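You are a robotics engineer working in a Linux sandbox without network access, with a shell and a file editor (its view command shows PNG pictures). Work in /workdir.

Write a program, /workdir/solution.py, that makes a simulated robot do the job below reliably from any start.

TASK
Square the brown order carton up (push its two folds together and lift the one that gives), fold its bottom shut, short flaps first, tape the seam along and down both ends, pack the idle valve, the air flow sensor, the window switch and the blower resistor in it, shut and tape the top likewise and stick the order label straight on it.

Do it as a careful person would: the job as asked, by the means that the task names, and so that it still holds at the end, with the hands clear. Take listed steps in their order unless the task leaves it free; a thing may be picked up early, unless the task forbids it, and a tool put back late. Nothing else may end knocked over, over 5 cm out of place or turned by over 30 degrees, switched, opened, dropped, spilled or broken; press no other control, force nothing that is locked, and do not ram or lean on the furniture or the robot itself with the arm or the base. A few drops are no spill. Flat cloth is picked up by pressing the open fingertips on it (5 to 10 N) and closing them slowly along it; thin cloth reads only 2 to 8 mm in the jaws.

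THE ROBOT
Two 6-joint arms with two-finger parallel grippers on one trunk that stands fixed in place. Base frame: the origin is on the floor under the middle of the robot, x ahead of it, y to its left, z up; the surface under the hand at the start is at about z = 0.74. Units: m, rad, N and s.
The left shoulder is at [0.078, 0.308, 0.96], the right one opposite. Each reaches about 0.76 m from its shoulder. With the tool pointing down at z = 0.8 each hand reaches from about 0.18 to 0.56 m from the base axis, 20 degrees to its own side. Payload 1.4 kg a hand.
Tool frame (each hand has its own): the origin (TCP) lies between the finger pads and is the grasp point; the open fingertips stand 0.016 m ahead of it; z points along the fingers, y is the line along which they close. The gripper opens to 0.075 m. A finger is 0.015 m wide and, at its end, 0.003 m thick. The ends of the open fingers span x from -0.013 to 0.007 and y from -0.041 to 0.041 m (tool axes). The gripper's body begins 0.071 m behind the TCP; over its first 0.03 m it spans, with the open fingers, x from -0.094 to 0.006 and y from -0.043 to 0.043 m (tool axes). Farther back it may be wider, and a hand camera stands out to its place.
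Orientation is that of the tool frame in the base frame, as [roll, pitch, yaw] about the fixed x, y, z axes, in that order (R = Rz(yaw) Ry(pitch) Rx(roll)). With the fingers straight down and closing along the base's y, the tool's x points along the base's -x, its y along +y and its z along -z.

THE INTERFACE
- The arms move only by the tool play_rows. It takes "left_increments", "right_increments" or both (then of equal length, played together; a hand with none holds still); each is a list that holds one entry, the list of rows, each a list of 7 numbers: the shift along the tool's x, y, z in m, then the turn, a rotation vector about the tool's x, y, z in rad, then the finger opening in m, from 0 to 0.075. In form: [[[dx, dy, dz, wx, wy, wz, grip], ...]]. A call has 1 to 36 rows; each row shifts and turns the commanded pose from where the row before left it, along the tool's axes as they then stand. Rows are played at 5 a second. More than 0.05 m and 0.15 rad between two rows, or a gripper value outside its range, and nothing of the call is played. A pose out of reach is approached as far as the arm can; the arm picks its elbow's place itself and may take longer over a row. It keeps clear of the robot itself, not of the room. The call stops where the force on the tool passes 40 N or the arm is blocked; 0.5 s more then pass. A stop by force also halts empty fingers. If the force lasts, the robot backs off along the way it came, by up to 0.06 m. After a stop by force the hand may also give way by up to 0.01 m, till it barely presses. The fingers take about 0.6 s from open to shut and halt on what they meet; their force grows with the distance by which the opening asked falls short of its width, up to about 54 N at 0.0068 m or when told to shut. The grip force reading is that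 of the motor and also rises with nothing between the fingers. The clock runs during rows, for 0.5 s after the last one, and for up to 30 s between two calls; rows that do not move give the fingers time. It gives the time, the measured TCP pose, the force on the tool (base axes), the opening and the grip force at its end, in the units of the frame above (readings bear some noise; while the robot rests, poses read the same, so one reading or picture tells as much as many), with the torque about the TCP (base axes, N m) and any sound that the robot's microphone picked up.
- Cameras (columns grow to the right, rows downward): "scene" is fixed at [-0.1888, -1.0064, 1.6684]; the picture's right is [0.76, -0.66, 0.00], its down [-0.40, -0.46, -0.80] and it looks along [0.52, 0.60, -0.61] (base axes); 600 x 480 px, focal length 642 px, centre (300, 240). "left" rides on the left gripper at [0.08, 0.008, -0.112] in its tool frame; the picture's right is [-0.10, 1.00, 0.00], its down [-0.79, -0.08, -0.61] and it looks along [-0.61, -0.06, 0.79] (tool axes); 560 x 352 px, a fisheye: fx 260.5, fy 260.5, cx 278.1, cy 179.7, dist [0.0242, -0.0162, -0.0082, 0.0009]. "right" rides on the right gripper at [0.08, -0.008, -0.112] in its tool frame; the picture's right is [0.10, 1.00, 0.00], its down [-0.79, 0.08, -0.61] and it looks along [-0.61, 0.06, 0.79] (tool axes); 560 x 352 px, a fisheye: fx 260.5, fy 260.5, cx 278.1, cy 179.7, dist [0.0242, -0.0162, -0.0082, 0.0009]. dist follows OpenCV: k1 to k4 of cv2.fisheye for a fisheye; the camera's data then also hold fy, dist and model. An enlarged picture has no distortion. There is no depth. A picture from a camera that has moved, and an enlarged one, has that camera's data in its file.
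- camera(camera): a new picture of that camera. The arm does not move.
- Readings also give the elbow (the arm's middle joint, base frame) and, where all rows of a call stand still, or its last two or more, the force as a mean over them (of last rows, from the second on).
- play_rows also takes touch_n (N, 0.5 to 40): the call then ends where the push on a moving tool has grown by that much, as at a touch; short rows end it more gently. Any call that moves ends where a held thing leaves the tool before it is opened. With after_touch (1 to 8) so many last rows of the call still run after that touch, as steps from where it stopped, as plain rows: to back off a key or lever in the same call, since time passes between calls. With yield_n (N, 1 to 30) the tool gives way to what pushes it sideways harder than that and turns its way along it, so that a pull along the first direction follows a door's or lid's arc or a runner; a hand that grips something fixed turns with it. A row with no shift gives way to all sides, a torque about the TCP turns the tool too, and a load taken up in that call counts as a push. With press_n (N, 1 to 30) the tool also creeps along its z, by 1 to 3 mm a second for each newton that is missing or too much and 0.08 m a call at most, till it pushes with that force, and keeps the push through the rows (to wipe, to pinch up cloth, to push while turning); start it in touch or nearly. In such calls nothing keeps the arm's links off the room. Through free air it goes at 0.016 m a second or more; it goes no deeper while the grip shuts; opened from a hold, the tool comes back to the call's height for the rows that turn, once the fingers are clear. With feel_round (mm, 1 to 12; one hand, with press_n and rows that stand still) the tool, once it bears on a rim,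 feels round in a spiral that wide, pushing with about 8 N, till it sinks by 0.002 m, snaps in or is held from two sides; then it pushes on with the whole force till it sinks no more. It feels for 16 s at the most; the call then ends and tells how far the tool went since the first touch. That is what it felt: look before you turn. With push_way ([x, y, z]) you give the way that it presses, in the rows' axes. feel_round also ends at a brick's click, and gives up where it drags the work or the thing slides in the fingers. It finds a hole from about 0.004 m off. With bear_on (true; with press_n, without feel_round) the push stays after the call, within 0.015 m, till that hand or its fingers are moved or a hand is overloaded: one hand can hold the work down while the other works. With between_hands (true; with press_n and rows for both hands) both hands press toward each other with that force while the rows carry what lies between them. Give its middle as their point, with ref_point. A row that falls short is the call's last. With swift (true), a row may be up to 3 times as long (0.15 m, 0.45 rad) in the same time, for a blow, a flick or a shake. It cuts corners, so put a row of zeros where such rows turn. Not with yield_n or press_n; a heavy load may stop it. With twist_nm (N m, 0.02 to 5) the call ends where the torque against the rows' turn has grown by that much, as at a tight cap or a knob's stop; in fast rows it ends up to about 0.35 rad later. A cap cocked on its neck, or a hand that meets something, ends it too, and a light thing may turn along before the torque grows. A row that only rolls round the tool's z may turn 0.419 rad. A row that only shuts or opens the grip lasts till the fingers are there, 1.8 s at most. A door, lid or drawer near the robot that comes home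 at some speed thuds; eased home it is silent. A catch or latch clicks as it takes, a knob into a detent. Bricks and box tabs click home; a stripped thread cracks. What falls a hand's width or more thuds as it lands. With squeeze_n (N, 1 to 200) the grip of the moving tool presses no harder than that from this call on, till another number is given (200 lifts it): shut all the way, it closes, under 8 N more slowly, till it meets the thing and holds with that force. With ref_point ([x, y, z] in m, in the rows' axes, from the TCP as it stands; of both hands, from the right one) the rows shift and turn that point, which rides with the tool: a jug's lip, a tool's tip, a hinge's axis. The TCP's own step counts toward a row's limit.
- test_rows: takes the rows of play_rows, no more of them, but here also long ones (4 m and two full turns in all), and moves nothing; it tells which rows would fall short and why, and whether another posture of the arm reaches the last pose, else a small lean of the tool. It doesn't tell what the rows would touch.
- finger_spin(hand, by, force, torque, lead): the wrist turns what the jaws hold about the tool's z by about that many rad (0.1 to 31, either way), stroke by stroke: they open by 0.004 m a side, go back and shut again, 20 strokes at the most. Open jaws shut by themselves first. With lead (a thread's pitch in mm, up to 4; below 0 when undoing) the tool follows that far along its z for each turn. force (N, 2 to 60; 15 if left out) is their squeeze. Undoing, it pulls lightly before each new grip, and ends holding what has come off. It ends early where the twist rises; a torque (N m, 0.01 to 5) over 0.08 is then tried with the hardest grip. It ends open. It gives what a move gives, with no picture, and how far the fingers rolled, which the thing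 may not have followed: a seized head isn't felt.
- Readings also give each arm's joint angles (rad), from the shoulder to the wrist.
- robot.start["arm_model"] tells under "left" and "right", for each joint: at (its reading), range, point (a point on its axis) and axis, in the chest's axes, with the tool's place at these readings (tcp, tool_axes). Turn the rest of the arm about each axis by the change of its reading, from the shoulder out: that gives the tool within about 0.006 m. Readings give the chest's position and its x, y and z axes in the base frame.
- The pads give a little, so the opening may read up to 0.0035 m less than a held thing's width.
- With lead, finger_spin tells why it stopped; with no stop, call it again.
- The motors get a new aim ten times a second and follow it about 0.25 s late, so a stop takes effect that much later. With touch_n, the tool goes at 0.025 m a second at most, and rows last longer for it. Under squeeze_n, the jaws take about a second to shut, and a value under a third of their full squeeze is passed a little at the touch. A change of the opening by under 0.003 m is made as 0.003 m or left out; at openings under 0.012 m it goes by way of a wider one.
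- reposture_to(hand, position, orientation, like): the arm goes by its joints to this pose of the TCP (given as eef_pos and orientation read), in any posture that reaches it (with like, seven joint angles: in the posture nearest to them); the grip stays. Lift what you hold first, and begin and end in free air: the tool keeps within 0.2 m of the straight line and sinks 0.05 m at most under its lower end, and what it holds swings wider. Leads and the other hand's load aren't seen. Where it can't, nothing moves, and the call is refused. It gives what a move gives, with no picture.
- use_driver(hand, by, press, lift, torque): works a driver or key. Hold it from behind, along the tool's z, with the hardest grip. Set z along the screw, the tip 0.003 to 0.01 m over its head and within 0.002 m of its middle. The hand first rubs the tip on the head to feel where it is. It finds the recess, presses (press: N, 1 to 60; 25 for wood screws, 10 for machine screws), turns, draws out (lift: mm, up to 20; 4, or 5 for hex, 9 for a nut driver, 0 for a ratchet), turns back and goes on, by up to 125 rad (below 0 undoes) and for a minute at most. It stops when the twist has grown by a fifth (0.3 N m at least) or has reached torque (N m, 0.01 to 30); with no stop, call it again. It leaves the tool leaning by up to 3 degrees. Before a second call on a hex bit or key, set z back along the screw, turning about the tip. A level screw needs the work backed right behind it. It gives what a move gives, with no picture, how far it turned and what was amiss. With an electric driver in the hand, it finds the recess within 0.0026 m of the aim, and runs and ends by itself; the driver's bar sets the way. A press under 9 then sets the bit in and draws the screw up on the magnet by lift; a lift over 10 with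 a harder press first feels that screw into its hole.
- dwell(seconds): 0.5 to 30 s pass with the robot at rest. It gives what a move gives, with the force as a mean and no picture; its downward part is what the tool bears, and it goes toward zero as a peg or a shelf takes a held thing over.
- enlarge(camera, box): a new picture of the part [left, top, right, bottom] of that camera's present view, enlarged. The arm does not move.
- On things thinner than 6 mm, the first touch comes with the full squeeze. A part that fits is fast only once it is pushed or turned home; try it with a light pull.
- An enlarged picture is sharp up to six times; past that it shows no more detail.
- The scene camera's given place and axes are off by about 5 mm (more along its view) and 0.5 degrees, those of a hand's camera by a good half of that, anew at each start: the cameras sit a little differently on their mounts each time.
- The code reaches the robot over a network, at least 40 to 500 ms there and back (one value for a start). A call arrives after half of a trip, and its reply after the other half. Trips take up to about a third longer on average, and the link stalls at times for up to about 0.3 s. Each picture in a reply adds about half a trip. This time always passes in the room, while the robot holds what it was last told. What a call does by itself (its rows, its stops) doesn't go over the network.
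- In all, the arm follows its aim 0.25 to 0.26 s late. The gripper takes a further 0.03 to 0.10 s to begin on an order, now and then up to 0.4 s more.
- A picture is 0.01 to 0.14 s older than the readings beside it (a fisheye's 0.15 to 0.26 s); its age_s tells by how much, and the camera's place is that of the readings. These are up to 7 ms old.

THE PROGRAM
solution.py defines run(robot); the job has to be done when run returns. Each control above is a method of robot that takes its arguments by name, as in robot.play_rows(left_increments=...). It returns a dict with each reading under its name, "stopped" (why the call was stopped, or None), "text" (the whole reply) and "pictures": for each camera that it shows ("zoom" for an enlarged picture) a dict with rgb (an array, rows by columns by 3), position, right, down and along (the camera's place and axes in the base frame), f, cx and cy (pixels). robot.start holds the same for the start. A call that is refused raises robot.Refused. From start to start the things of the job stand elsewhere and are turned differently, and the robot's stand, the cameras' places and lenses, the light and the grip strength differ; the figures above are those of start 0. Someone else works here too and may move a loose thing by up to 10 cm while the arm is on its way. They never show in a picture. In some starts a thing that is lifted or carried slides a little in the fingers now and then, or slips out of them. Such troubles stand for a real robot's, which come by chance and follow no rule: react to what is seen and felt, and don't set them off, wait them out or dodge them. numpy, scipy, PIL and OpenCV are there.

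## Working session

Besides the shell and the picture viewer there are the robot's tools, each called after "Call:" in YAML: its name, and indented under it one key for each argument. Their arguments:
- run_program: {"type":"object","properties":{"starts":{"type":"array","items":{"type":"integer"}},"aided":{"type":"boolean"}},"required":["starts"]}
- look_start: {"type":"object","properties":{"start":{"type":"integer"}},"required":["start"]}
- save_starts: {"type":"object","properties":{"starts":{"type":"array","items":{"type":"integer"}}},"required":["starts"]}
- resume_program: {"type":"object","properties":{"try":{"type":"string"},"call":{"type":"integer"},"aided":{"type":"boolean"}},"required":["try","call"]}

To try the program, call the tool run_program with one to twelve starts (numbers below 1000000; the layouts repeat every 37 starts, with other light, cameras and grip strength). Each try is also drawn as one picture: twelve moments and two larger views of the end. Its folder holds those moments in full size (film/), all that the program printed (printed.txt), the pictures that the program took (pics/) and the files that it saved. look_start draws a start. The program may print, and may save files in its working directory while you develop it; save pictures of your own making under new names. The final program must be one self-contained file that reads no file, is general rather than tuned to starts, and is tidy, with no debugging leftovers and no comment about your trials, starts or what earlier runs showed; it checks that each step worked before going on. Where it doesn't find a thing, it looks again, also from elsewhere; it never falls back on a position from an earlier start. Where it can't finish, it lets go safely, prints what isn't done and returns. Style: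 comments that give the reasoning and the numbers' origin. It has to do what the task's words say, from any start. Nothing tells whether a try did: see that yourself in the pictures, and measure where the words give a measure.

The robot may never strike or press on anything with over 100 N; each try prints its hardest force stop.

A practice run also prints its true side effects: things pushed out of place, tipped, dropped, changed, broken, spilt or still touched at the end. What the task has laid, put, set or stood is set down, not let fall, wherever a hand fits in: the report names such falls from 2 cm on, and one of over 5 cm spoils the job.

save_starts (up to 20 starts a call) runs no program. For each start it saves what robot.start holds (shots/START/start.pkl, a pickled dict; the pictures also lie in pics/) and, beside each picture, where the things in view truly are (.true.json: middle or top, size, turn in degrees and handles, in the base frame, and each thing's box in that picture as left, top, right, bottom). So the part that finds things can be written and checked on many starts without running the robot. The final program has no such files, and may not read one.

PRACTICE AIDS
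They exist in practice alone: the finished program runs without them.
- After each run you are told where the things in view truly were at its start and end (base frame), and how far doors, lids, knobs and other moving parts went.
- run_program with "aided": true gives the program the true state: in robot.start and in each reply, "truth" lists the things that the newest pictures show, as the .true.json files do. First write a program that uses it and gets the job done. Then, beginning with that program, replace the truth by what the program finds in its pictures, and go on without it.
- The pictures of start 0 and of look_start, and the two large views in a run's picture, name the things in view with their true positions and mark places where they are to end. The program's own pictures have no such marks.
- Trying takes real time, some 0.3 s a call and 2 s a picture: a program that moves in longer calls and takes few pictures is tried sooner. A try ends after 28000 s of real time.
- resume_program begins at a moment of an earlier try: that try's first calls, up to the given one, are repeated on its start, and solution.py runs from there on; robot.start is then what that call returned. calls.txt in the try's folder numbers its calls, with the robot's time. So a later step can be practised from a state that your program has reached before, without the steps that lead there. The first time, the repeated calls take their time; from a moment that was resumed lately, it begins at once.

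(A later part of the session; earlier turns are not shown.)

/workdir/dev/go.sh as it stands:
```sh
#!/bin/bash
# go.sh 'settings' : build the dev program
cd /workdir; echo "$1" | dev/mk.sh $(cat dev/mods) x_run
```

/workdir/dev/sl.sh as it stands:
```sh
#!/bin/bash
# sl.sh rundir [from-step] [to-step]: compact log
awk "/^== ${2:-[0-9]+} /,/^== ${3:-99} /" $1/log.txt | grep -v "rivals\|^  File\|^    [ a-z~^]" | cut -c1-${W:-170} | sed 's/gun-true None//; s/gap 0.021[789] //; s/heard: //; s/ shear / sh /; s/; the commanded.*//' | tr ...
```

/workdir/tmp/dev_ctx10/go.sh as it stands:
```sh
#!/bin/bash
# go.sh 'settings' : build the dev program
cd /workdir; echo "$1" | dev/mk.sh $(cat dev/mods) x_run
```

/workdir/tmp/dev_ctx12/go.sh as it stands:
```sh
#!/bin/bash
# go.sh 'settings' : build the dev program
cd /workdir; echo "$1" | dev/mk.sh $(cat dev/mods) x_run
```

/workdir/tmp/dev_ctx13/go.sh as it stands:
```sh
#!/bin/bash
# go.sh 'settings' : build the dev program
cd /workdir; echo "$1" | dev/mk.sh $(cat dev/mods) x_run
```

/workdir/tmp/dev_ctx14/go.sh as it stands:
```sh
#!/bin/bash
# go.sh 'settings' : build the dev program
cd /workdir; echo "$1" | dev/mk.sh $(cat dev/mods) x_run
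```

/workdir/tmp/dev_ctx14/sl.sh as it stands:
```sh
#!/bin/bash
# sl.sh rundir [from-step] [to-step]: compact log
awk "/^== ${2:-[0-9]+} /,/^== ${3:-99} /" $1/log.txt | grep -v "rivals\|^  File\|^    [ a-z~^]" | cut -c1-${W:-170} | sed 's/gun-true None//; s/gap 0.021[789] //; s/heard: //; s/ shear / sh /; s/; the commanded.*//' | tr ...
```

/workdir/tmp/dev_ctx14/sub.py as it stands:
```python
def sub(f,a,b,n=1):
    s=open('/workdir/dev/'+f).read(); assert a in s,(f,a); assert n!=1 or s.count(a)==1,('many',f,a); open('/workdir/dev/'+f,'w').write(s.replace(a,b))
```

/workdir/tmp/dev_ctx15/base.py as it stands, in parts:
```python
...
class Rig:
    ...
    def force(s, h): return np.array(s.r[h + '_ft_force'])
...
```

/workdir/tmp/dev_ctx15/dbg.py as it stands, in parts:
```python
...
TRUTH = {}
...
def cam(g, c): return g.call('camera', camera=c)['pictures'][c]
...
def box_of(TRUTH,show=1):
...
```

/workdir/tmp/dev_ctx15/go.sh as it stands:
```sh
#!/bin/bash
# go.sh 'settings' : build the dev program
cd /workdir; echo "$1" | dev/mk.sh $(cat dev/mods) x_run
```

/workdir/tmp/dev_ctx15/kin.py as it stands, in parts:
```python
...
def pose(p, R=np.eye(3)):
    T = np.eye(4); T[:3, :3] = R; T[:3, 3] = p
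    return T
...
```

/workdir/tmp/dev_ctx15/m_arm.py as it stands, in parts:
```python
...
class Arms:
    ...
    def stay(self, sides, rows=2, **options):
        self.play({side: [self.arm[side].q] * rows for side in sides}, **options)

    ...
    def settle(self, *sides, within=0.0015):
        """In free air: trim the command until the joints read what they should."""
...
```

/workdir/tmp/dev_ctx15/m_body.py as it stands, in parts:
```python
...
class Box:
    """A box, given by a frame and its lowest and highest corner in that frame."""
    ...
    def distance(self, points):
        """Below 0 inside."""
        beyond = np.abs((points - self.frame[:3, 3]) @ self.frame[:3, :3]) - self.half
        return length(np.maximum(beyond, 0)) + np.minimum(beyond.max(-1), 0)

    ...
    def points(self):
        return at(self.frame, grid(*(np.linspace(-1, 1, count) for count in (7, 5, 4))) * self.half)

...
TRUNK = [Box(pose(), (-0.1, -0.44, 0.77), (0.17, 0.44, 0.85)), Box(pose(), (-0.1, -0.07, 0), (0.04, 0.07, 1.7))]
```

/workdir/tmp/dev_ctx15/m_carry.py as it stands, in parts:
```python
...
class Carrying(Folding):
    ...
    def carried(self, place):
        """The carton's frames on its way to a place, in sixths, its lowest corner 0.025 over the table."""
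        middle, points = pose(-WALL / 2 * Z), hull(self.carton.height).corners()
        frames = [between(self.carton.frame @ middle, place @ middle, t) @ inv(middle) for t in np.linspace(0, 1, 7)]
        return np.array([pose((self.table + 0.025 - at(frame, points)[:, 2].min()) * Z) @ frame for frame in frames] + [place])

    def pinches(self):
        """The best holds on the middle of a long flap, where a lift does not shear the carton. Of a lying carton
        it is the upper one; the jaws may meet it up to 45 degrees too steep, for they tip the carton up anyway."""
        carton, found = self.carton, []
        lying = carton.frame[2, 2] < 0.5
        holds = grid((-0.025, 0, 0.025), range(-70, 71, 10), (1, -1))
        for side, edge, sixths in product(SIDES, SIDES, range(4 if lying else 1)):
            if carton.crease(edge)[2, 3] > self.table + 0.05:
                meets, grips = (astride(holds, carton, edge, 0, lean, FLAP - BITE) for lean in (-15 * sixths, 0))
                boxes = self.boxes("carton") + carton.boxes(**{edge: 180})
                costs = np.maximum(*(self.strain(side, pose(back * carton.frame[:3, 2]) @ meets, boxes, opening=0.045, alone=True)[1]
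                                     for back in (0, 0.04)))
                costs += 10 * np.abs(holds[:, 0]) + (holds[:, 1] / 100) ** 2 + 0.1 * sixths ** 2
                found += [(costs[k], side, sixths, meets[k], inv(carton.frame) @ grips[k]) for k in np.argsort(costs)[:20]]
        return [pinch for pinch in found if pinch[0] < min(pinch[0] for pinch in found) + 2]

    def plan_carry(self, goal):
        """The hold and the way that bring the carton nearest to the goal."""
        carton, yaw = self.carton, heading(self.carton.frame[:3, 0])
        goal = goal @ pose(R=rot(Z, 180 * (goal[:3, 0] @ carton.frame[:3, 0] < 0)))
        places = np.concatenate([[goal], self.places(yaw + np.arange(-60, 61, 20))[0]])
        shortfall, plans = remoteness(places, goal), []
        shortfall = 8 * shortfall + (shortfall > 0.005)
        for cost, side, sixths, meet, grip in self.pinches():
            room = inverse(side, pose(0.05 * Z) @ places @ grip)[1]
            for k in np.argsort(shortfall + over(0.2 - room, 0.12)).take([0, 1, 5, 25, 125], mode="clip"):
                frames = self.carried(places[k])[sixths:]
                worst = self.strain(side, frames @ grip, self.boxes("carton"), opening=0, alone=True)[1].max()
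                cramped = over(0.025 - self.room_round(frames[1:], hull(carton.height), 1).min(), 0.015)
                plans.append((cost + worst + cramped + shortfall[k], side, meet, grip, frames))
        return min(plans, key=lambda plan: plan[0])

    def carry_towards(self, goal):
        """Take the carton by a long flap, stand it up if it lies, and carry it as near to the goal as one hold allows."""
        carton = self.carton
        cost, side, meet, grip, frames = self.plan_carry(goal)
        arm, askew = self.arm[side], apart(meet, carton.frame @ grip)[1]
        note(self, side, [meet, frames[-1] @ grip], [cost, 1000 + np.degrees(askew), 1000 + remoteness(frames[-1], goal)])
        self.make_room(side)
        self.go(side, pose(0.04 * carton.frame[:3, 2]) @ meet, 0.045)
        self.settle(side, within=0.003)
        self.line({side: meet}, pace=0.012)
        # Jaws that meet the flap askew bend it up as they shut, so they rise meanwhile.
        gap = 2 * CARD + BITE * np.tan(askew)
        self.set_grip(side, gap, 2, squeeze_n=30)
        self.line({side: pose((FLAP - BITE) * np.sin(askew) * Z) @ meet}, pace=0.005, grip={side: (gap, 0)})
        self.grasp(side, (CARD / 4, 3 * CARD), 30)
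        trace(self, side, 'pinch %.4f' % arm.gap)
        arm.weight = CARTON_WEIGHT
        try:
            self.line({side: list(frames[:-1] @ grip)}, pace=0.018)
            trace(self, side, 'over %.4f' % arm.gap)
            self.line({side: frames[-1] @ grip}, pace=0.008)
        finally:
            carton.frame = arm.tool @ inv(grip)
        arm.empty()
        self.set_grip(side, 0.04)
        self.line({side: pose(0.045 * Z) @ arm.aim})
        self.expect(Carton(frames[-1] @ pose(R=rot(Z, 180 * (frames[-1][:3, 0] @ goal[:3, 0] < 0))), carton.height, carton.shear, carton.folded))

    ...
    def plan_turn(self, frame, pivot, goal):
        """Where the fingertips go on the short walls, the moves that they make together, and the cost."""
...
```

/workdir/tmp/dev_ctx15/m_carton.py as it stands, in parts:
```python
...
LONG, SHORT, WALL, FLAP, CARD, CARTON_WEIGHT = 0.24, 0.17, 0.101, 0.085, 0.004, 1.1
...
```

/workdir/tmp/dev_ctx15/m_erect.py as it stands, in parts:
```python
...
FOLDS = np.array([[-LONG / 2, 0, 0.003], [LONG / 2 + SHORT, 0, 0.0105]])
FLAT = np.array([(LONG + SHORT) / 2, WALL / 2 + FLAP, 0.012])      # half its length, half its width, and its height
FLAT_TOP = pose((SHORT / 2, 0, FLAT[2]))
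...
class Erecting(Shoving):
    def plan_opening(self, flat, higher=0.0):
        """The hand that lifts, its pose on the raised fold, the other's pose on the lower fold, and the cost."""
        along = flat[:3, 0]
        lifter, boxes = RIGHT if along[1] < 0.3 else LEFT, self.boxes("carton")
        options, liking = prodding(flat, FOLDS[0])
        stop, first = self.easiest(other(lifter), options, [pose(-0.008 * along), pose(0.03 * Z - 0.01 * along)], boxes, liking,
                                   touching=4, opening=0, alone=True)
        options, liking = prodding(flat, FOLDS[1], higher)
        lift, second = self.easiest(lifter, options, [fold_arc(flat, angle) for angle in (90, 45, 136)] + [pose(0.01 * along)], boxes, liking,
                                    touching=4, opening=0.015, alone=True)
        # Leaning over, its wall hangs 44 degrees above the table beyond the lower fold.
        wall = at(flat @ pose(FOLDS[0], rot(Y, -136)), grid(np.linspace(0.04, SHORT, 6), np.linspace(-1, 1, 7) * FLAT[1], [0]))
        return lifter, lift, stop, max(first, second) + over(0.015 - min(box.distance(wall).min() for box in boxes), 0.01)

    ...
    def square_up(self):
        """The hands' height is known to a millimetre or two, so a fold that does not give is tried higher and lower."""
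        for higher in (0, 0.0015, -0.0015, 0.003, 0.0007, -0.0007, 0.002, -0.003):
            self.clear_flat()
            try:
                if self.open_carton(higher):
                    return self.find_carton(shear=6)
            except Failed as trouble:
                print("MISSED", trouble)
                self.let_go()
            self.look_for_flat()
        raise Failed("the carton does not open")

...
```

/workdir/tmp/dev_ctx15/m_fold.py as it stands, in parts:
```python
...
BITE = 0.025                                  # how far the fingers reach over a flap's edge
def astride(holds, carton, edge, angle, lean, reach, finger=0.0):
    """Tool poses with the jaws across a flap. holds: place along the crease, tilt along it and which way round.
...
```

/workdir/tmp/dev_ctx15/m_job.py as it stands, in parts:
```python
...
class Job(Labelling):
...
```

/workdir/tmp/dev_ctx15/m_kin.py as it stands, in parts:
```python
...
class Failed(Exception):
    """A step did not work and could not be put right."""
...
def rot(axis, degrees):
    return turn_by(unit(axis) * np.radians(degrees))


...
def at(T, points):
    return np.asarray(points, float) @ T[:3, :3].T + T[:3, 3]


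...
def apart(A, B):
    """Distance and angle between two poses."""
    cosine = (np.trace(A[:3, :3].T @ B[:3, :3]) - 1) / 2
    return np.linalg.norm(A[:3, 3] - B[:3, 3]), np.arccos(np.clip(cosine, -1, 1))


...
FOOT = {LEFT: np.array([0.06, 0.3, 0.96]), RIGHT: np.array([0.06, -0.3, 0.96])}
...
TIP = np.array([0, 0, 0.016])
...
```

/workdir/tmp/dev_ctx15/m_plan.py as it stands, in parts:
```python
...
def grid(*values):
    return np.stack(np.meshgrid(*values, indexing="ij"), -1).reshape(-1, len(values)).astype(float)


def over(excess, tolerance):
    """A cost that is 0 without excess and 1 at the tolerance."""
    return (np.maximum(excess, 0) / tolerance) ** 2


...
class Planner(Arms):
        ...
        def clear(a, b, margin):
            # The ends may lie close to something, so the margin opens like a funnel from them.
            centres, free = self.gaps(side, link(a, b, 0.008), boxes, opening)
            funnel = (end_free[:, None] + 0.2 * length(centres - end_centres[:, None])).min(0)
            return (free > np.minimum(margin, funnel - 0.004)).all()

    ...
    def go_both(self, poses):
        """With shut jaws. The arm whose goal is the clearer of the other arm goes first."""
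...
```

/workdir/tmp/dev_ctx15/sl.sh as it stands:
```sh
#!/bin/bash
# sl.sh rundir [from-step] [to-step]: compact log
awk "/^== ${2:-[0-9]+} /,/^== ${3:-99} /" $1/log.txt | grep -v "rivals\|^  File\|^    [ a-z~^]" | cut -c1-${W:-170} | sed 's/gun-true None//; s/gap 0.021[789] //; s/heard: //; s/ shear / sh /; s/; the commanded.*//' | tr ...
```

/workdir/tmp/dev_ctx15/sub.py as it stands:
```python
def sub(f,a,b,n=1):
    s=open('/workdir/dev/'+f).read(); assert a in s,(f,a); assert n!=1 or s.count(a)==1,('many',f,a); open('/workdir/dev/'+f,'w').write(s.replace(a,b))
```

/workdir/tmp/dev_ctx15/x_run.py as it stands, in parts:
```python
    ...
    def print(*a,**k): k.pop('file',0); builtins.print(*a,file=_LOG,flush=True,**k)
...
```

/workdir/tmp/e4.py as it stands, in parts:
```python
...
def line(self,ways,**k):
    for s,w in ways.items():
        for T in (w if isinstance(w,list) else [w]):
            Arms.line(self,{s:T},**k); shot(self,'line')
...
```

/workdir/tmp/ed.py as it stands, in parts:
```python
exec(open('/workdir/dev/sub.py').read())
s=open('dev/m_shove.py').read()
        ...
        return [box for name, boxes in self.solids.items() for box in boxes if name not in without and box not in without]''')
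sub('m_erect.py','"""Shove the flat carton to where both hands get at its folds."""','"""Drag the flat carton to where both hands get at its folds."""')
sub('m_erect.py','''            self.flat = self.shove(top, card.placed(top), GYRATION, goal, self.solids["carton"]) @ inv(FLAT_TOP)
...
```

```bash
cd /workdir; python3 - <<'E'
exec(open('/workdir/dev/sub.py').read())
sub('m_carry.py','''        it is the upper one; the jaws may meet it up to 45 degrees too steep, for they tip the carton up anyway."""''','''        it is the upper one; the jaws may meet it up to 45 degrees too steep, for they tip the carton up anyway.
        The flap then stays bent by a quarter of that, so each hold is given with it bent and with it straight."""''')
sub('m_carry.py','''                meets, grips = (astride(holds, carton, edge, 0, lean, FLAP - BITE) for lean in (-15 * sixths, 0))
''','''                meets = astride(holds, carton, edge, 0, -15 * sixths, FLAP - BITE)
                grips = np.stack([astride(holds, carton, edge, bend, bend, FLAP - BITE) for bend in (-4 * sixths, 0)], 1)
''')
sub('m_carry.py','''        for cost, side, sixths, meet, grip in self.pinches():''','''        for cost, side, sixths, meet, (grip, straight) in self.pinches():''')
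sub('m_carry.py','''side, meet, grip, frames))
''','''side, meet, grip, straight, frames))
''')
sub('m_carry.py','''        cost, side, meet, grip, frames = self.plan_carry(goal)
        arm, askew = self.arm[side], apart(meet, carton.frame @ grip)[1]''','''        cost, side, meet, grip, straight, frames = self.plan_carry(goal)
        arm, askew = self.arm[side], apart(meet, carton.frame @ straight)[1]''')
sub('m_carry.py','''            self.line({side: frames[-1] @ grip}, pace=0.008)''','''            self.line({side: [frames[-1] @ grip, frames[-1] @ straight]}, pace=0.008)''')
sub('m_carry.py','''its lowest corner 0.025 over the table''','''its lowest corner 0.03 over the table''')
sub('m_carry.py','''self.table + 0.025 - at(frame''','''self.table + 0.03 - at(frame''')
sub('m_erect.py','''        # Leaning over, its wall hangs 44 degrees above the table beyond the lower fold.
        wall = at(flat @ pose(FOLDS[0], rot(Y, -136)), grid(np.linspace(0.04, SHORT, 6), np.linspace(-1, 1, 7) * FLAT[1], [0]))
        return lifter, lift, stop, max(first, second) + over(0.015 - min(box.distance(wall).min() for box in boxes), 0.01)''','''        # It cannot rise under the arms' beam. Leaning over, its wall hangs 44 degrees above the table beyond the lower fold.
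        wall = at(flat @ pose(FOLDS[0], rot(Y, -136)), grid(np.linspace(0.04, SHORT, 6), np.linspace(-1, 1, 7) * FLAT[1], [0]))
        rising = Box(flat @ FLAT_TOP @ pose(0.06 * Z), -FLAT, FLAT).points()
        room = min(TRUNK[0].distance(rising).min() - 0.015, *(box.distance(wall).min() for box in boxes))
        return lifter, lift, stop, max(first, second) + over(0.015 - room, 0.01)''')
sub('m_erect.py','''(0, 0.0015, -0.0015, 0.003, 0.0007, -0.0007, 0.002, -0.003)''','''(0, -0.0015, 0.0015, -0.0007, 0.0007, -0.003, 0.003, 0)''')
sub('m_erect.py','''is tried higher and lower''','''is tried lower and higher''')
E
for r in runs/094_start1* runs/082_start*; do grep -B9 -A4 "^quarter_turn" $r/log.txt | grep "quarter\| up err\|   t=.*box\|seen" | tr -s ' ' | sed -E 's/\. / /g; s/\.\]/]/g; s/quarter_turn right\[ ?([0-9.]+).*/ Q\1/; s/ ([rl]) up err (\[[^]]*\]).*/ \1\2/; s/ seen.*\[ ?([-0-9.]+) ([-0-9.]+) [-0-9. ]+\] yaw ([-0-9]+).*/\n(\1,\2,\3)/; s/ t=.* z / z/' | tr -d '\n' | sed -E 's/(\([^)]*\))+(\([^)]*\))/\2/g' | cut -c1-400; echo " ${r##*start}"; done | grep Q
```

```text
(0.424,-0.133,-64) Q0 l[ 1 -4 1] r[-4 4 4] z[-0.87 -0.4 0.3 ](0.469,-0.11,-65) Q0 l[ 13 -13 22] r[-9 18 18] z[-0 -0 1](0.416,-0.148,-66)
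(0.504,-0.158,-73) Q0 l[-4 -1 -2] r[-0 6 9] z[-0.95 -0.32 0.04](0.55,-0.145,-72) Q0 l[-1 1 0] r[ 0 10 5] z[0.19 0.12 0.98](0.514,-0.156,-69)
(0.446,-0.256,-74) Q0 l[ 3 -25 33] r[-10 28 6] z[-0 -0 -1](0.45,-0.247,-93) Q0 l[ -2 -10 13] r[-4 7 4] z[-0.99 0.05 0.11](0.455,-0.246,-92)
(0.549,-0.229,-84) Q0 l[-2 -3 3] r[-2 4 7] z[-0.96 -0.12 0.26](0.596,-0.229,-86) Q0 l[-4 -2 -2] r[3 3 6] z[0.44 0.1 0.89](0.565,-0.238,-85)
(0.474,-0.201,-79) Q0 l[-1 -8 13] r[-1 0 -4] z[-0.97 -0.22 -0.01](0.523,-0.193,-77) Q0 l[ 0 -1 -1] r[-0 6 -0] z[0.16 0.04 0.99](0.488,-0.199,-75)
(0.429,-0.278,-70) Q0.09 l[ 6 -1 7] r[0 2 2] z[-0.95 -0.28 0.13](0.479,-0.26,-73) Q0 l[ 2 1 -7] r[-2 6 2] z[0.19 0.07 0.98](0.446,-0.27,-74)
(0.524,-0.174,-59) Q0.23 l[12 2 14] r[-7 6 4] z[-0.9 -0.43 0.09](0.571,-0.147,-63) Q0.01 l[ 3 -2 5] r[-2 8 0] z[0.15 0.04 0.99](0.538,-0.16,-63)
(0.468,-0.307,-65) Q0.34 l[15 -2 19] r[-1 1 6] z[-0.93 -0.36 0 ](0.513,-0.287,-67) Q0.21 l[ 3 -3 1] r[-1 7 -1] z[0.04 0.01 1 ](0.477,-0.302,-66)
(0.437,-0.289,-68) Q0.16 l[ 5 -3 10] r[-2 4 3] z[-0.94 -0.35 0.02](0.482,-0.273,-68) Q0.07 l[ 3 -4 7] r[-0 5 -2] z[-0.01 -0.03 1 ](0.44,-0.289,-67)
(0.503,-0.267,-81) Q0 l[-15 -34 32] r[-6 35 9] z[-0 -0 -1](0.493,-0.271,-94) Q0 l[-36 -42 33] r[-1 40 22] z[-0 0 -1](0.505,-0.275,-100) Q0 l[-46 -44 24] r[ 0 35 20] z[-0 0 -1](0.539,-0.192,-107) Q0 l[-48 -49 22] r[ 1 44 19] z[-0.77 0.64 0 ](0.646,-0.227,-136) Q387.2(0.648,-0.23,-136) Q405.63(0.648,-0.23,-136) Q403.01(0.648,-0.23,-136) Q400.78(0.648,-0.231,-136) Q404.45(0.648,-0.23,-136) Q400.21(0.
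(0.451,-0.298,-73) Q0.05 l[ 4 -20 30] r[-2 16 8] z[-0 -0 1](0.416,-0.279,-61)
(0.523,-0.238,-67) Q0.21 l[ 1 -2 4] r[-2 5 7] z[-0.91 -0.42 0.03](0.567,-0.216,-67) Q0.11 l[ 1 -5 5] r[4 4 4] z[0.02 0.01 1 ](0.528,-0.234,-64)
(0.489,-0.222,-67) Q0.01 l[ 5 -15 19] r[-5 23 4] z[-0.94 -0.33 0 ](0.532,-0.178,-67) Q0 l[-1 -4 4] r[2 6 2] z[-0.18 -0.09 0.98](0.491,-0.196,-66)
(0.415,-0.265,-79) Q0 l[ 3 -13 15] r[-7 21 7] z[-1 -0.06 -0 ](0.459,-0.305,-92) Q0(0.464,-0.325,-100) Q0 l[ 0 -4 7] r[2 3 6] z[-0.98 0.18 0 ](0.382,-0.312,-100) Q0 l[-1 -5 -2] r[3 2 5] z[-0.99 0.17 0 ](0.381,-0.314,-99) Q0 l[-3 -3 0] r[3 3 3] z[-0.99 0.15 0 ](0.379,-0.315,-98) Q0 l[-1 -6 6] r[4 0 5] z[-0.99 0.12 -0 ](0.377,-0.318,-97) Q0 l[-4 -5 4] r[4 0 6] z[-1 0.09 -0 ](0.375,-0.321,-95) Q0 l[-1
(0.44,-0.142,-54) Q0.03 l[ 9 -16 89] r[11 23 26] z[-0 -0 -1](0.438,-0.18,-55) Q0.06 l[ 7 -5 1] r[18 13 21] z[-0.77 -0.56 -0.31](0.477,-0.162,-53) Q0.13 l[10 -4 11] r[26 19 34] z[-0.76 -0.53 0.37](0.477,-0.177,-51) Q0.21 l[10 -7 12] r[26 17 30] z[-0.72 -0.59 0.36](0.477,-0.196,-47) Q109.62(0.486,-0.191,-47) Q108.54(0.487,-0.191,-47) Q108.57(0.488,-0.191,-47) Q108.53
(0.527,-0.175,-79) Q0 l[ -2 -24 25] r[-5 22 4] z[ 0 -0 -1](0.54,-0.196,-82) Q0 l[ -6 -18 14] r[-5 25 12] z[ 0 -0 -1](0.538,-0.166,-86) Q0 l[-10 -25 19] r[-5 21 10] z[ 0 -0 -1](0.534,-0.145,-86) Q0 l[ -7 -19 17] r[-5 20 11] z[-0 -0 -1](0.538,-0.128,-85) Q0 l[ -6 -18 13] r[-5 19 7] z[ 0 -0 -1](0.538,-0.115,-85) Q0 l[ -1 -17 14] r[-8 23 7] z[ 0 -0 -1](0.576,-0.124,-83) Q0 l[-11 -23 15] r[-5 23 13] z[
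(0.495,-0.166,-64) Q0 l[ 6 -11 16] r[-7 21 5] z[ 0 0 -1](0.496,-0.142,-62) Q0 l[ 7 -12 17] r[-7 22 5] z[-0 -0 -1](0.495,-0.119,-60) Q0.01 l[ 3 -4 3] r[-2 6 9] z[-0.46 -0.29 -0.84](0.492,-0.12,-58) Q0.03 l[ 10 -11 16] r[-13 24 7] z[-0.86 -0.51 0 ](0.452,-0.155,-61) Q0 l[ 6 -6 9] r[-2 6 2] z[ 0.07 -0.21 0.98](0.402,-0.18,-63)
(0.427,-0.102,-58) Q0 l[ 12 -11 18] r[-16 18 12] z[-0 -0 1](0.369,-0.114,-54)
```

```bash
cd /workdir; for s in 102 111; do dev/sl.sh runs/094_start$s 6 7 | cut -c1-1500; echo; done; cat > tmp/e3b.py <<'E'
RESUME=('094_start111','shoved'); FIRST=6; LAST=7
E
sed 1d tmp/e3.py >> tmp/e3b.py; dev/go.sh "$(cat tmp/e3b.py)"
```

```text
== 6 turning it over [284] t=684| cost here 126.5 best 0.3|shove right[0.08 1097.93 1106.08] [(25, -34, -40)]| shove from [0.44 -0.244] -45 to [0.392 -0.281] -61 goal [0.44 -0.25] -80| seen [293] t=719 match 0.990 [0.395 -0.276 0.879] yaw -63.5 sh 0.0 moved [3 5] | true lw=89 [-12 2 -5] 0.5| cost here 2.5 best 0.3|shove right[0 1081.81 1028.86] [(28, 10, 82)]| shove from [0.395 -0.276] -64 to [0.45 -0.253] -72 goal [0.46 -0.275] -70| seen [302] t=745 match 0.989 [0.446 -0.256 0.879] yaw -74.1 sh 0.0 moved [-5 -3] | true lw=89 [-11 1 -5] 1.0| cost here 0.0 best 0.0|SAVED shoved after call 302 t=745|quarter_turn right[0] [(-27, 58, 36)]| l up err [3 -25 33] [-5 4 -1]| r up err [-10 28 6] [-6 4 0]| t=771.5 bbf=90 fbf=90 lbf=90 rbf=90 lw=89 box [0.487 -0.225 0.883] yaw -80.5 z [-0 -0 -1]| seen [320] t=784 match 0.991 [0.453 -0.191 0.879] yaw -93.2 sh 0.0 moved [-34 53] | true lw=89 [-12 8 -4] -3.0| cost here 2.1 best 0.2|shove left[0 1063.76 1015.31] [(27, -20, -64)]| shove from [0.453 -0.191] -93 to [0.449 -0.251] -93 goal [0.46 -0.25] -95| seen [329] t=809 match 0.997 [0.45 -0.247 0.879] yaw -93.2 sh 0.0 moved [0 4] | true lw=89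 [-10 -0 -5] -0.5| cost here 0.0 best 0.0|SAVED shoved_329 after call 329 t=809|quarter_turn right[0] [(-9, 52, -36)]| l up err [-2 -10 13] [-8 12 -2]| r up err [-4 7 4] [-8 -4 -3]| t=833.0 bbf=90 fbf=90 lbf=90 rbf=90 lw=89 box [0.495 -0.252 0.883] yaw -92.9 z [-0.99 0.05 0.11]| seen [347] t=845 match 0.953 [0.455 -0.246 0.796] yaw -92.9 sh 0.0 moved [-3

== 6 turning it over [282] t=606| cost here 159.2 best 0.4|shove left[0 1129.79 1086.18] [(40, 15, -100)]| shove from [0.471 -0.242] -47 to [0.522 -0.316] -65 goal [0.5 -0.275] -80| seen [290] t=627 match 0.992 [0.531 -0.31 0.865] yaw -67.6 sh 0.0 moved [9 6] | true lw=89 [8 16 -5] 1.0| cost here 108.1 best 0.2|shove right[0 1060.1 1058.14] [(11, 34, 33)]| shove from [0.531 -0.31 ] -68 to [0.516 -0.262] -77 goal [0.52 -0.3 ] -85| seen [298] t=646 match 0.985 [0.503 -0.267 0.865] yaw -81.3 sh 0.0 moved [-12 -5] | true lw=89 [9 13 -6] 0.9| cost here 0.2 best 0.2|SAVED shoved after call 298 t=646|quarter_turn right[0] [(-19, 63, 50)]| l up err [-15 -34 32] [-8 6 -1]| r up err [-6 35 9] [-6 6 0]| t=668.4 bbf=90 fbf=90 lbf=90 rbf=90 lw=90 box [0.509 -0.248 0.87 ] yaw -83.0 z [-0 -0 -1]| seen [316] t=679 match 0.994 [0.499 -0.191 0.865] yaw -94.8 sh 0.0 moved [-47 70] | true lw=90 [4 16 -5] 1.5| cost here 2.3 best 0.3|shove left[0 1084.81 1009.69] [(29, -52, 90)]| shove from [0.499 -0.191] -95 to [0.492 -0.271] -95 goal [0.5 -0.275] -95| seen [325] t=707 match 0.995 [0.493 -0.271 0.865] yaw -94.8 sh 0.0 moved [1 -0] | true lw=90 [7 12 -6] 2.0| cost here 0.0 best 0.0|SAVED shoved_325 after call 325 t=707|quarter_turn right[0] [(-11, 52, 20)]| l up err [-36 -42 33] [-10 5 -1]| r up err [-1 40 22] [-7 6 0]| t=732.4 bbf=90 fbf=90 lbf=90 rbf=90 lw=90 box [0.491 -0.252 0.87 ] yaw -98.5 z [-0 0 -1]| seen [342] t=743 match 0.996 [0.519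 -0.189 0.865] yaw -99.8 sh 0.0 moved [-16 85] | true l
```

Call:
resume_program:
  try: "094_start111"
  call: 298
  aided: true

```text
start 111: the program ran to its end; ended at 688 s after 35 calls; force stops 0; side effects: none; picture: runs/096_start111/film.png
truly, at the start (base frame, m): brown order carton middle [0.544, -0.247, 0.736], turned -95.0 degrees; idle valve middle [0.576, -0.059, 0.752], turned -118.0 degrees; brown order carton inside top [0.499, -0.244, 0.822], turned -95.0 degrees; air flow sensor middle [0.454, 0.025, 0.747], turned -39.0 degrees; window switch middle [0.559, 0.168, 0.749], turned -175.0 degrees; blower resistor middle [0.638, 0.113, 0.749], turned -89.0 degrees; order label middle [0.75, -0.075, 0.809], turned -99.0 degrees; brown order carton front bottom flap middle [0.45, -0.239, 0.736], turned to 0.0 degrees (shut 90.0, open 0.0); brown order carton back bottom flap middle [0.436, -0.409, 0.745], turned to 0.0 degrees (shut 90.0, open 0.0); brown order carton left bottom flap middle [0.457, -0.205, 0.742], turned to 0.0 degrees (shut 90.0, open 0.0); brown order carton back wall middle [0.529, -0.417, 0.745], turned to 178.0 degrees (shut 90.0, open 0.0); brown order carton left wall middle [0.547, -0.212, 0.742], turned to 2.0 degrees (shut 90.0, open 0.0); brown order carton front top flap middle [0.637, -0.256, 0.736], turned to 0.0 degrees (shut 90.0, open 0.0); brown order carton left top flap middle [0.636, -0.22, 0.742], turned to 0.0 degrees (shut 90.0, open 0.0); brown order carton back top flap middle [0.623, -0.425, 0.745], turned to 0.0 degrees (shut 90.0, open 0.0); red tape gun middle [0.542, -0.605, 0.763], turned 5.0 degrees
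truly, at the end (base frame, m): brown order carton middle [0.426, -0.255, 0.87], turned -83.0 degrees; idle valve middle [0.576, -0.059, 0.752], turned -118.0 degrees; brown order carton inside top [0.512, -0.245, 0.915], turned -83.0 degrees; air flow sensor middle [0.454, 0.025, 0.747], turned -39.0 degrees; window switch middle [0.559, 0.168, 0.749], turned -175.0 degrees; blower resistor middle [0.638, 0.113, 0.749], turned -89.0 degrees; order label middle [0.75, -0.075, 0.809], turned -99.0 degrees; brown order carton front bottom flap middle [0.469, -0.25, 0.921], turned to 90.2 degrees (shut 90.0, open 0.0); brown order carton right bottom flap middle [0.522, -0.324, 0.917], turned to 90.0 degrees (shut 90.0, open 0.0); brown order carton right wall middle [0.527, -0.367, 0.87], turned to 89.3 degrees (shut 90.0, open 0.0); brown order carton back bottom flap middle [0.556, -0.242, 0.921], turned to 90.2 degrees (shut 90.0, open 0.0); brown order carton left bottom flap middle [0.503, -0.168, 0.917], turned to 89.9 degrees (shut 90.0, open 0.0); brown order carton front top flap middle [0.427, -0.255, 0.776], turned to 1.2 degrees (shut 90.0, open 0.0); brown order carton right top flap middle [0.527, -0.367, 0.78], turned to 0.0 degrees (shut 90.0, open 0.0)
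truly, parts that move: brown order carton front bottom flap turns from 90 (shut) to 0 (open) degrees: 0 at the start, -2.4 to 90.3 on the way, 90.2 at the end; brown order carton back bottom flap turns from 90 (shut) to 0 (open) degrees: 0 at the start, -8.2 to 90.3 on the way, 90.2 at the end; brown order carton left bottom flap turns from 90 (shut) to 0 (open) degrees: 0 at the start, 0 to 119.7 on the way, 89.9 at the end; brown order carton back wall turns from 90 (shut) to 0 (open) degrees: 178 at the start, 45 to 178 on the way, 90.7 at the end; brown order carton left wall turns from 90 (shut) to 0 (open) degrees: 2 at the start, 2 to 135 on the way, 89.3 at the end; brown order carton front top flap turns from 90 (shut) to 0 (open) degrees: 0 at the start, -2.2 to 11.7 on the way, 1.2 at the end; brown order carton left top flap turns from 90 (shut) to 0 (open) degrees: 0 at the start, 0 to 0.2 on the way, 0.2 at the end; brown order carton back top flap turns from 90 (shut) to 0 (open) degrees: 0 at the start, -2.4 to 3.7 on the way, 1.3 at the end
FAILED step 6 x
```

```bash
cd /workdir; grep -v "File\|\^\|raise\|lag" runs/096_start111/log.txt | tr -s ' ' | sed 's/\. / /g; s/\.\]/]/g; s/array//g; s/\.,/,/g' | tr '\n' '|' | sed 's/| l /\n l /g' | cut -c1-330 | head -7
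```

```text
== 6 turning it over [298] t=647| cost here 0.2 best 0.2|SAVED shoved after call 298 t=647|[[ 0.381 -0.474 0.794 -0.141]| [-0.829 -0.556 0.065 -0.057]| [ 0.411 -0.683 -0.604 -0.059]]|[[-0.52 0.483 -0.704 0.14 ]| [ 0.006 0.827 0.563 -0.067]| [ 0.854 0.289 -0.433 -0.062]]
 l there err [-1 1 -0] [-5 5 2]| r there err [-3 0 1] [ 3 -6 -3]| tips [([-130, -57, -69]), ([128, -60, -68])]| lw=89 box [ 0.494 -0.281 0.87 ] yaw -82.1 z [-0 0 -1]
 l push err [-1 -2 1] [-4 13 1]| r push err [-2 5 1] [ 4 -14 -3]| tips [([-127, -57, -68]), ([124, -59, -68])]| lw=89 box [ 0.494 -0.281 0.87 ] yaw -82.1 z [-0 0 -1]
 l 0.12 err [ 2 -5 6] [-7 13 2]| r 0.12 err [-0 3 5] [ 0 -9 -3]| tips [([-123, -44, -53]), ([126, -47, -54])]| lw=89 box [ 0.508 -0.281 0.878] yaw -82.8 z [-0.1 -0.01 -0.99]
 l 0.4 err [ 2 -6 12] [-8 12 -0]| r 0.4 err [-0 3 7] [ 2 -10 -3]| tips [([-122, -19, -23]), ([127, -22, -27])]| lw=89 box [ 0.496 -0.285 0.87 ] yaw -84.7 z [-0 -0 -1]
 l 1 err [-16 -34 33] [-8 5 -1]| r 1 err [-5 38 6] [-7 5 1]| tips [([-96, 13, 50]), ([91, 32, 22])]| lw=89 box [ 0.513 -0.246 0.87 ] yaw -83.5 z [ 0 -0 -1]|Traceback (most recent call last):| g.persist(steps[k][1]); save(g,'s%d'%(k+1) if k else 'found')| return step()| self.quarter_turn(*self.onto_side(frame))|<run_path>.Failed:
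```

View /workdir/runs/096_start111/x.png

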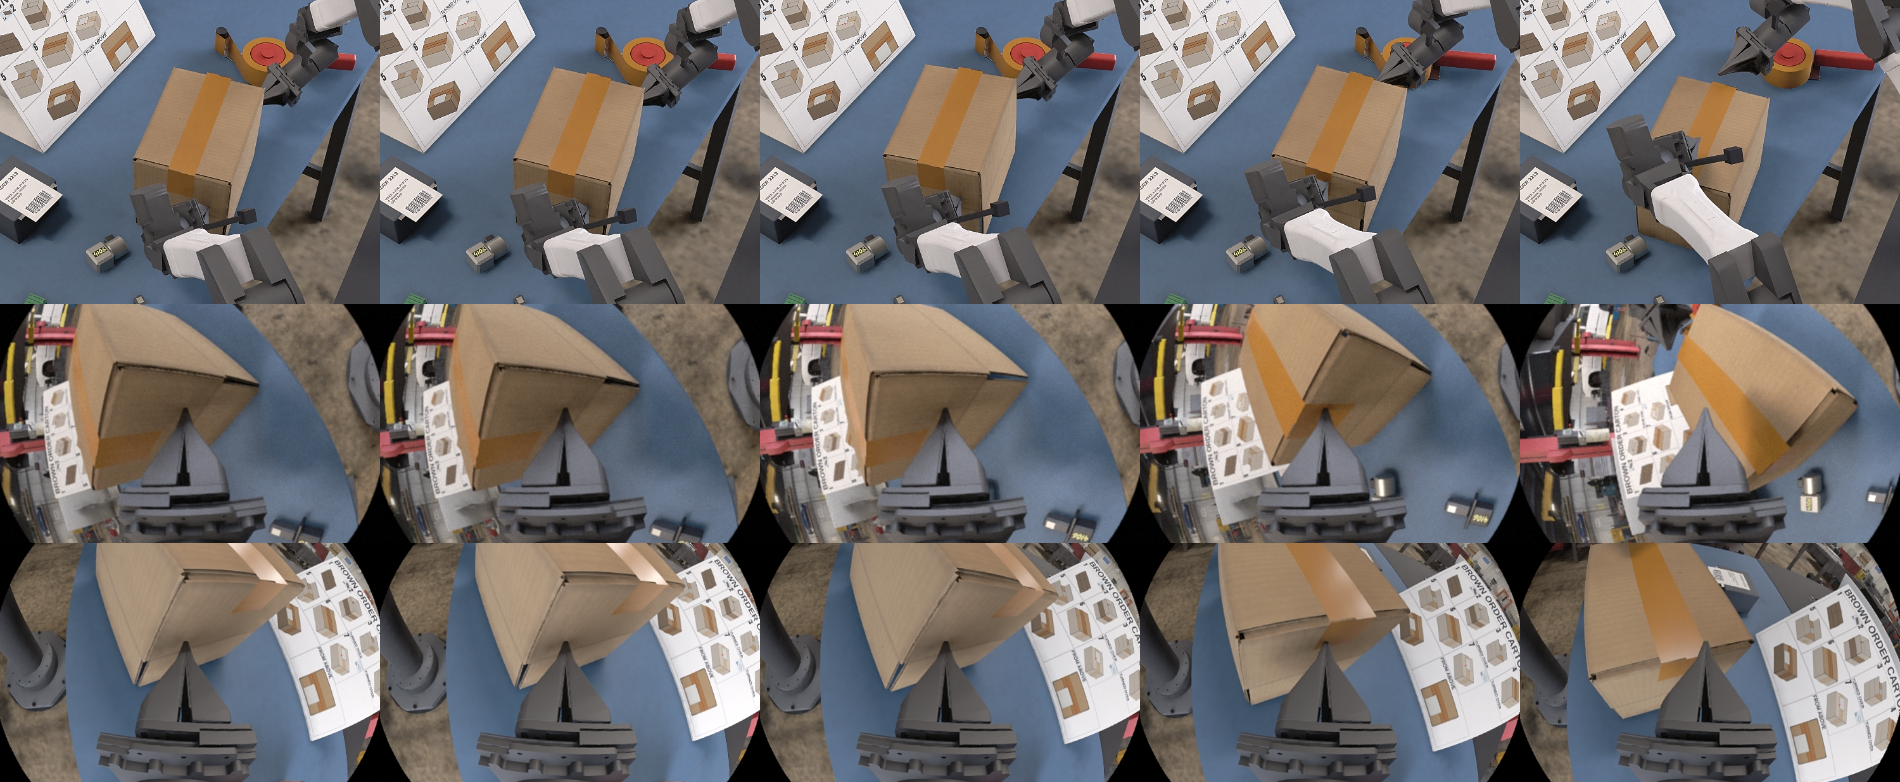

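```bash
cd /workdir; grep -c "left the tool" runs/094_start1*/log.txt | sed 's/.*start//; s/.log.txt//' | tr '\n' ' '; cat > tmp/e3c.py <<'E'
RESUME=('094_start111','shoved'); FIRST=6; LAST=7
def shot(g,tag):
    TRUTH.clear(); cam(g,'scene'); B=box_of(TRUTH,0); R=g.carton.frame[:3,:3]
    print(tag,'t%.1f'%g.readings['clock'],*[x for s in SIDES for x in (((g.arm[s].tip-at(g.arm[s].aim,TIP))@R*1000).round().astype(int),(g.arm[s].force@R).round().astype(int))],'z %.3f tilt %.0f'%(B[2,3],np.degrees(np.arccos(-B[2,2]))),[g.arm[s].gap for s in SIDES])
def quarter_turn(self, pivot, goal):
    carton, axis = self.carton, self.carton.frame[:3, 0]
    tips, moves, cost = self.plan_turn(carton.frame, pivot, goal)
    outward = {side: axis * np.sign(axis[1] * FOOT[side][1]) for side in SIDES}
    self.go_both({side: pose(0.025 * outward[side]) @ tips[side] for side in SIDES})
    self.settle(*SIDES)
    self.line(tips, pace=0.005)
    self.stay(SIDES, 4, push={side: -PUSH * outward[side] for side in SIDES}); shot(self,'push')
    for arm in self.arm.values():
        arm.weight, arm.weight_at = CARTON_WEIGHT / 2, TIP
    for t in TS:
        self.line({side: pose(t*moves[1][:3,3]) @ tips[side] for side in SIDES}, pace=0.006); shot(self,t)
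    raise Failed('x')
Job.quarter_turn=quarter_turn
PUSH=10; TS=(.06,.12,.12,.12,.16,.2,.24,.28,.32,.4)
E
dev/go.sh "$(cat tmp/e3c.py)"
```

```text
100:0 101:0 102:0 103:2 104:4 105:0 106:0 107:0 108:7 109:2 110:0 111:0 
```

Call:
resume_program:
  try: "094_start111"
  call: 298
  aided: true

```text
start 111: the program ran to its end; ended at 689 s after 37 calls; force stops 0; side effects: none; picture: runs/097_start111/film.png
truly, at the start (base frame, m): brown order carton middle [0.544, -0.247, 0.736], turned -95.0 degrees; idle valve middle [0.576, -0.059, 0.752], turned -118.0 degrees; brown order carton inside top [0.499, -0.244, 0.822], turned -95.0 degrees; air flow sensor middle [0.454, 0.025, 0.747], turned -39.0 degrees; window switch middle [0.559, 0.168, 0.749], turned -175.0 degrees; blower resistor middle [0.638, 0.113, 0.749], turned -89.0 degrees; order label middle [0.75, -0.075, 0.809], turned -99.0 degrees; brown order carton front bottom flap middle [0.45, -0.239, 0.736], turned to 0.0 degrees (shut 90.0, open 0.0); brown order carton back bottom flap middle [0.436, -0.409, 0.745], turned to 0.0 degrees (shut 90.0, open 0.0); brown order carton left bottom flap middle [0.457, -0.205, 0.742], turned to 0.0 degrees (shut 90.0, open 0.0); brown order carton back wall middle [0.529, -0.417, 0.745], turned to 178.0 degrees (shut 90.0, open 0.0); brown order carton left wall middle [0.547, -0.212, 0.742], turned to 2.0 degrees (shut 90.0, open 0.0); brown order carton front top flap middle [0.637, -0.256, 0.736], turned to 0.0 degrees (shut 90.0, open 0.0); brown order carton left top flap middle [0.636, -0.22, 0.742], turned to 0.0 degrees (shut 90.0, open 0.0); brown order carton back top flap middle [0.623, -0.425, 0.745], turned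 to 0.0 degrees (shut 90.0, open 0.0); red tape gun middle [0.542, -0.605, 0.763], turned 5.0 degrees
truly, at the end (base frame, m): brown order carton middle [0.41, -0.258, 0.87], turned -86.0 degrees; idle valve middle [0.576, -0.059, 0.752], turned -118.0 degrees; brown order carton inside top [0.497, -0.252, 0.915], turned -86.0 degrees; air flow sensor middle [0.454, 0.025, 0.747], turned -39.0 degrees; window switch middle [0.559, 0.168, 0.749], turned -175.0 degrees; blower resistor middle [0.638, 0.113, 0.749], turned -89.0 degrees; order label middle [0.75, -0.075, 0.809], turned -99.0 degrees; brown order carton right bottom flap middle [0.503, -0.331, 0.917], turned to 89.9 degrees (shut 90.0, open 0.0); brown order carton front bottom flap middle [0.453, -0.255, 0.921], turned to 90.2 degrees (shut 90.0, open 0.0); brown order carton right wall middle [0.506, -0.374, 0.87], turned to 89.2 degrees (shut 90.0, open 0.0); brown order carton back bottom flap middle [0.541, -0.251, 0.921], turned to 90.2 degrees (shut 90.0, open 0.0); brown order carton left bottom flap middle [0.491, -0.174, 0.917], turned to 89.9 degrees (shut 90.0, open 0.0); brown order carton front top flap middle [0.411, -0.258, 0.776], turned to 1.2 degrees (shut 90.0, open 0.0); brown order carton right top flap middle [0.506, -0.374, 0.78], turned to -0.0 degrees (shut 90.0, open 0.0)
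truly, parts that move: brown order carton front bottom flap turns from 90 (shut) to 0 (open) degrees: 0 at the start, 0 to 90.2 on the way, 90.2 at the end; brown order carton back bottom flap turns from 90 (shut) to 0 (open) degrees: 0 at the start, 0 to 90.2 on the way, 90.2 at the end; brown order carton left bottom flap turns from 90 (shut) to 0 (open) degrees: 0 at the start, 0 to 90 on the way, 89.9 at the end; brown order carton back wall turns from 90 (shut) to 0 (open) degrees: 178 at the start, 90.8 to 178 on the way, 90.8 at the end; brown order carton left wall turns from 90 (shut) to 0 (open) degrees: 2 at the start, 2 to 89.2 on the way, 89.2 at the end; brown order carton front top flap turns from 90 (shut) to 0 (open) degrees: 0 at the start, 0 to 1.3 on the way, 1.2 at the end; brown order carton left top flap turns from 90 (shut) to 0 (open) degrees: 0 at the start, 0 to 0.2 on the way, 0.2 at the end; brown order carton back top flap turns from 90 (shut) to 0 (open) degrees: 0 at the start, 0 to 0 on the way, 0 at the end
FAILED step 6 x
```

```bash
cd /workdir; grep tilt $(ls -d runs/*_start111 | tail -1)/log.txt
```

```text
push t661.7 [2 0 4] [-13  -2   1] [-4 -1  1] [11  0 -2] z 0.870 tilt 0 [0.0, 0.0]
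0.06 t662.9 [6 1 8] [-13  -4   1] [-1  1  4] [10 -1 -3] z 0.875 tilt 3 [0.0, 0.0]
0.12 t664.2 [ 6  2 10] [-14  -4   1] [-2  0  3] [10 -2 -3] z 0.877 tilt 5 [0.0, 0.0]
0.12 t665.2 [ 5  3 11] [-14  -4   1] [-2  0  3] [11 -1 -3] z 0.877 tilt 5 [0.0, 0.0]
0.12 t666.2 [ 5  3 11] [-14  -4   0] [-2  0  3] [10 -1 -3] z 0.877 tilt 5 [0.0, 0.0]
0.16 t667.1 [ 6  2 11] [-14  -4   1] [-2 -1  2] [10 -1 -4] z 0.879 tilt 6 [0.0, 0.0]
0.2 t668.2 [ 6  3 12] [-13  -5   1] [-2 -1  3] [11 -1 -4] z 0.881 tilt 8 [0.0, 0.0]
0.24 t669.2 [ 6  3 13] [-14  -5   1] [-2 -1  2] [10 -1 -4] z 0.882 tilt 9 [0.0, 0.0]
0.28 t670.4 [ 7  3 15] [-14  -6   1] [-1 -1  5] [ 8 -2 -3] z 0.886 tilt 13 [0.0, 0.0]
0.32 t671.4 [ 7  3 16] [-13  -5   1] [-1  0  8] [ 9 -3 -2] z 0.870 tilt 0 [0.0, 0.0]
0.4 t672.7 [ 7  4 17] [-14  -5   0] [-2 -1  7] [ 9 -2 -3] z 0.870 tilt 0 [0.0, 0.0]
```

```bash
cd /workdir; sed -i 's/^PUSH=.*/PUSH=15; TS=(.12,.2,.28,.36,.44,.6,.8,1)/' tmp/e3c.py; dev/go.sh "$(cat tmp/e3c.py)"
```

```text
(no output)
```

Call:
resume_program:
  try: "094_start111"
  call: 298
  aided: true

```text
start 111: the program ran to its end; ended at 690 s after 33 calls; force stops 0; side effects: none; picture: runs/098_start111/film.png
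truly, at the start (base frame, m): brown order carton middle [0.544, -0.247, 0.736], turned -95.0 degrees; idle valve middle [0.576, -0.059, 0.752], turned -118.0 degrees; brown order carton inside top [0.499, -0.244, 0.822], turned -95.0 degrees; air flow sensor middle [0.454, 0.025, 0.747], turned -39.0 degrees; window switch middle [0.559, 0.168, 0.749], turned -175.0 degrees; blower resistor middle [0.638, 0.113, 0.749], turned -89.0 degrees; order label middle [0.75, -0.075, 0.809], turned -99.0 degrees; brown order carton front bottom flap middle [0.45, -0.239, 0.736], turned to 0.0 degrees (shut 90.0, open 0.0); brown order carton back bottom flap middle [0.436, -0.409, 0.745], turned to 0.0 degrees (shut 90.0, open 0.0); brown order carton left bottom flap middle [0.457, -0.205, 0.742], turned to 0.0 degrees (shut 90.0, open 0.0); brown order carton back wall middle [0.529, -0.417, 0.745], turned to 178.0 degrees (shut 90.0, open 0.0); brown order carton left wall middle [0.547, -0.212, 0.742], turned to 2.0 degrees (shut 90.0, open 0.0); brown order carton front top flap middle [0.637, -0.256, 0.736], turned to 0.0 degrees (shut 90.0, open 0.0); brown order carton left top flap middle [0.636, -0.22, 0.742], turned to 0.0 degrees (shut 90.0, open 0.0); brown order carton back top flap middle [0.623, -0.425, 0.745], turned to 0.0 degrees (shut 90.0, open 0.0); red tape gun middle [0.542, -0.605, 0.763], turned 5.0 degrees
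truly, at the end (base frame, m): brown order carton middle [0.416, -0.219, 0.87], turned -92.0 degrees; idle valve middle [0.576, -0.059, 0.752], turned -118.0 degrees; brown order carton inside top [0.502, -0.223, 0.915], turned -92.0 degrees; air flow sensor middle [0.454, 0.025, 0.747], turned -39.0 degrees; window switch middle [0.559, 0.168, 0.749], turned -175.0 degrees; blower resistor middle [0.638, 0.113, 0.749], turned -89.0 degrees; order label middle [0.75, -0.075, 0.809], turned -99.0 degrees; brown order carton right bottom flap middle [0.5, -0.302, 0.917], turned to 90.0 degrees (shut 90.0, open 0.0); brown order carton right wall middle [0.498, -0.345, 0.87], turned to 89.1 degrees (shut 90.0, open 0.0); brown order carton front bottom flap middle [0.459, -0.221, 0.921], turned to 90.2 degrees (shut 90.0, open 0.0); brown order carton back bottom flap middle [0.546, -0.226, 0.921], turned to 90.2 degrees (shut 90.0, open 0.0); brown order carton right top flap middle [0.498, -0.346, 0.78], turned to -0.0 degrees (shut 90.0, open 0.0)
truly, parts that move: brown order carton front bottom flap turns from 90 (shut) to 0 (open) degrees: 0 at the start, 0 to 90.2 on the way, 90.2 at the end; brown order carton back bottom flap turns from 90 (shut) to 0 (open) degrees: 0 at the start, 0 to 90.2 on the way, 90.2 at the end; brown order carton left bottom flap turns from 90 (shut) to 0 (open) degrees: 0 at the start, 0 to 90 on the way, 89.9 at the end; brown order carton back wall turns from 90 (shut) to 0 (open) degrees: 178 at the start, 90.8 to 178 on the way, 90.9 at the end; brown order carton left wall turns from 90 (shut) to 0 (open) degrees: 2 at the start, 2 to 89.2 on the way, 89.1 at the end; brown order carton front top flap turns from 90 (shut)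 to 0 (open) degrees: 0 at the start, 0 to 1.6 on the way, 1.3 at the end; brown order carton left top flap turns from 90 (shut) to 0 (open) degrees: 0 at the start, 0 to 0.2 on the way, 0.2 at the end; brown order carton back top flap turns from 90 (shut) to 0 (open) degrees: 0 at the start, 0 to 0 on the way, 0 at the end
FAILED step 6 x
```

```bash
cd /workdir; grep "tilt\|>>" $(ls -d runs/*_start111 | tail -1)/log.txt
```

```text
push t661.7 [ 3 -1  4] [-18  -1   1] [-6 -3  1] [19  1 -3] z 0.870 tilt 0 [0.0, 0.0]
0.12 t663.1 [ 6  2 12] [-18  -4   0] [-4 -1  5] [14 -1 -4] z 0.880 tilt 6 [0.0, 0.0]
0.2 t664.4 [ 8  7 18] [-18  -4   2] [-3 -3  4] [14 -2 -4] z 0.884 tilt 9 [0.0, 0.0]
0.28 t665.6 [ 9 11 25] [-18  -4   2] [-3 -3  4] [14 -2 -3] z 0.876 tilt 3 [0.0, 0.0]
0.36 t666.8 [10 12 29] [-18  -3   1] [-4 -4  3] [15 -2 -3] z 0.876 tilt 3 [0.0, 0.0]
0.44 t668.0 [11 14 35] [-19  -4   2] [-4 -6  2] [16 -3 -4] z 0.881 tilt 5 [0.0, 0.0]
0.6 t669.7 [ 41 -27  50] [-6 -6  1] [-58  -1   6] [-2 -2 -1] z 0.870 tilt 0 [0.0, 0.0]
0.8 t671.6 [ 45 -28  52] [-6 -7 -1] [-52  -3   6] [-5 -4  0] z 0.870 tilt 0 [0.0, 0.0]
1 t673.4 [ 46 -31  48] [-6 -9 -2] [-54  -1   9] [-6 -6  1] z 0.870 tilt 0 [0.0, 0.0]
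```

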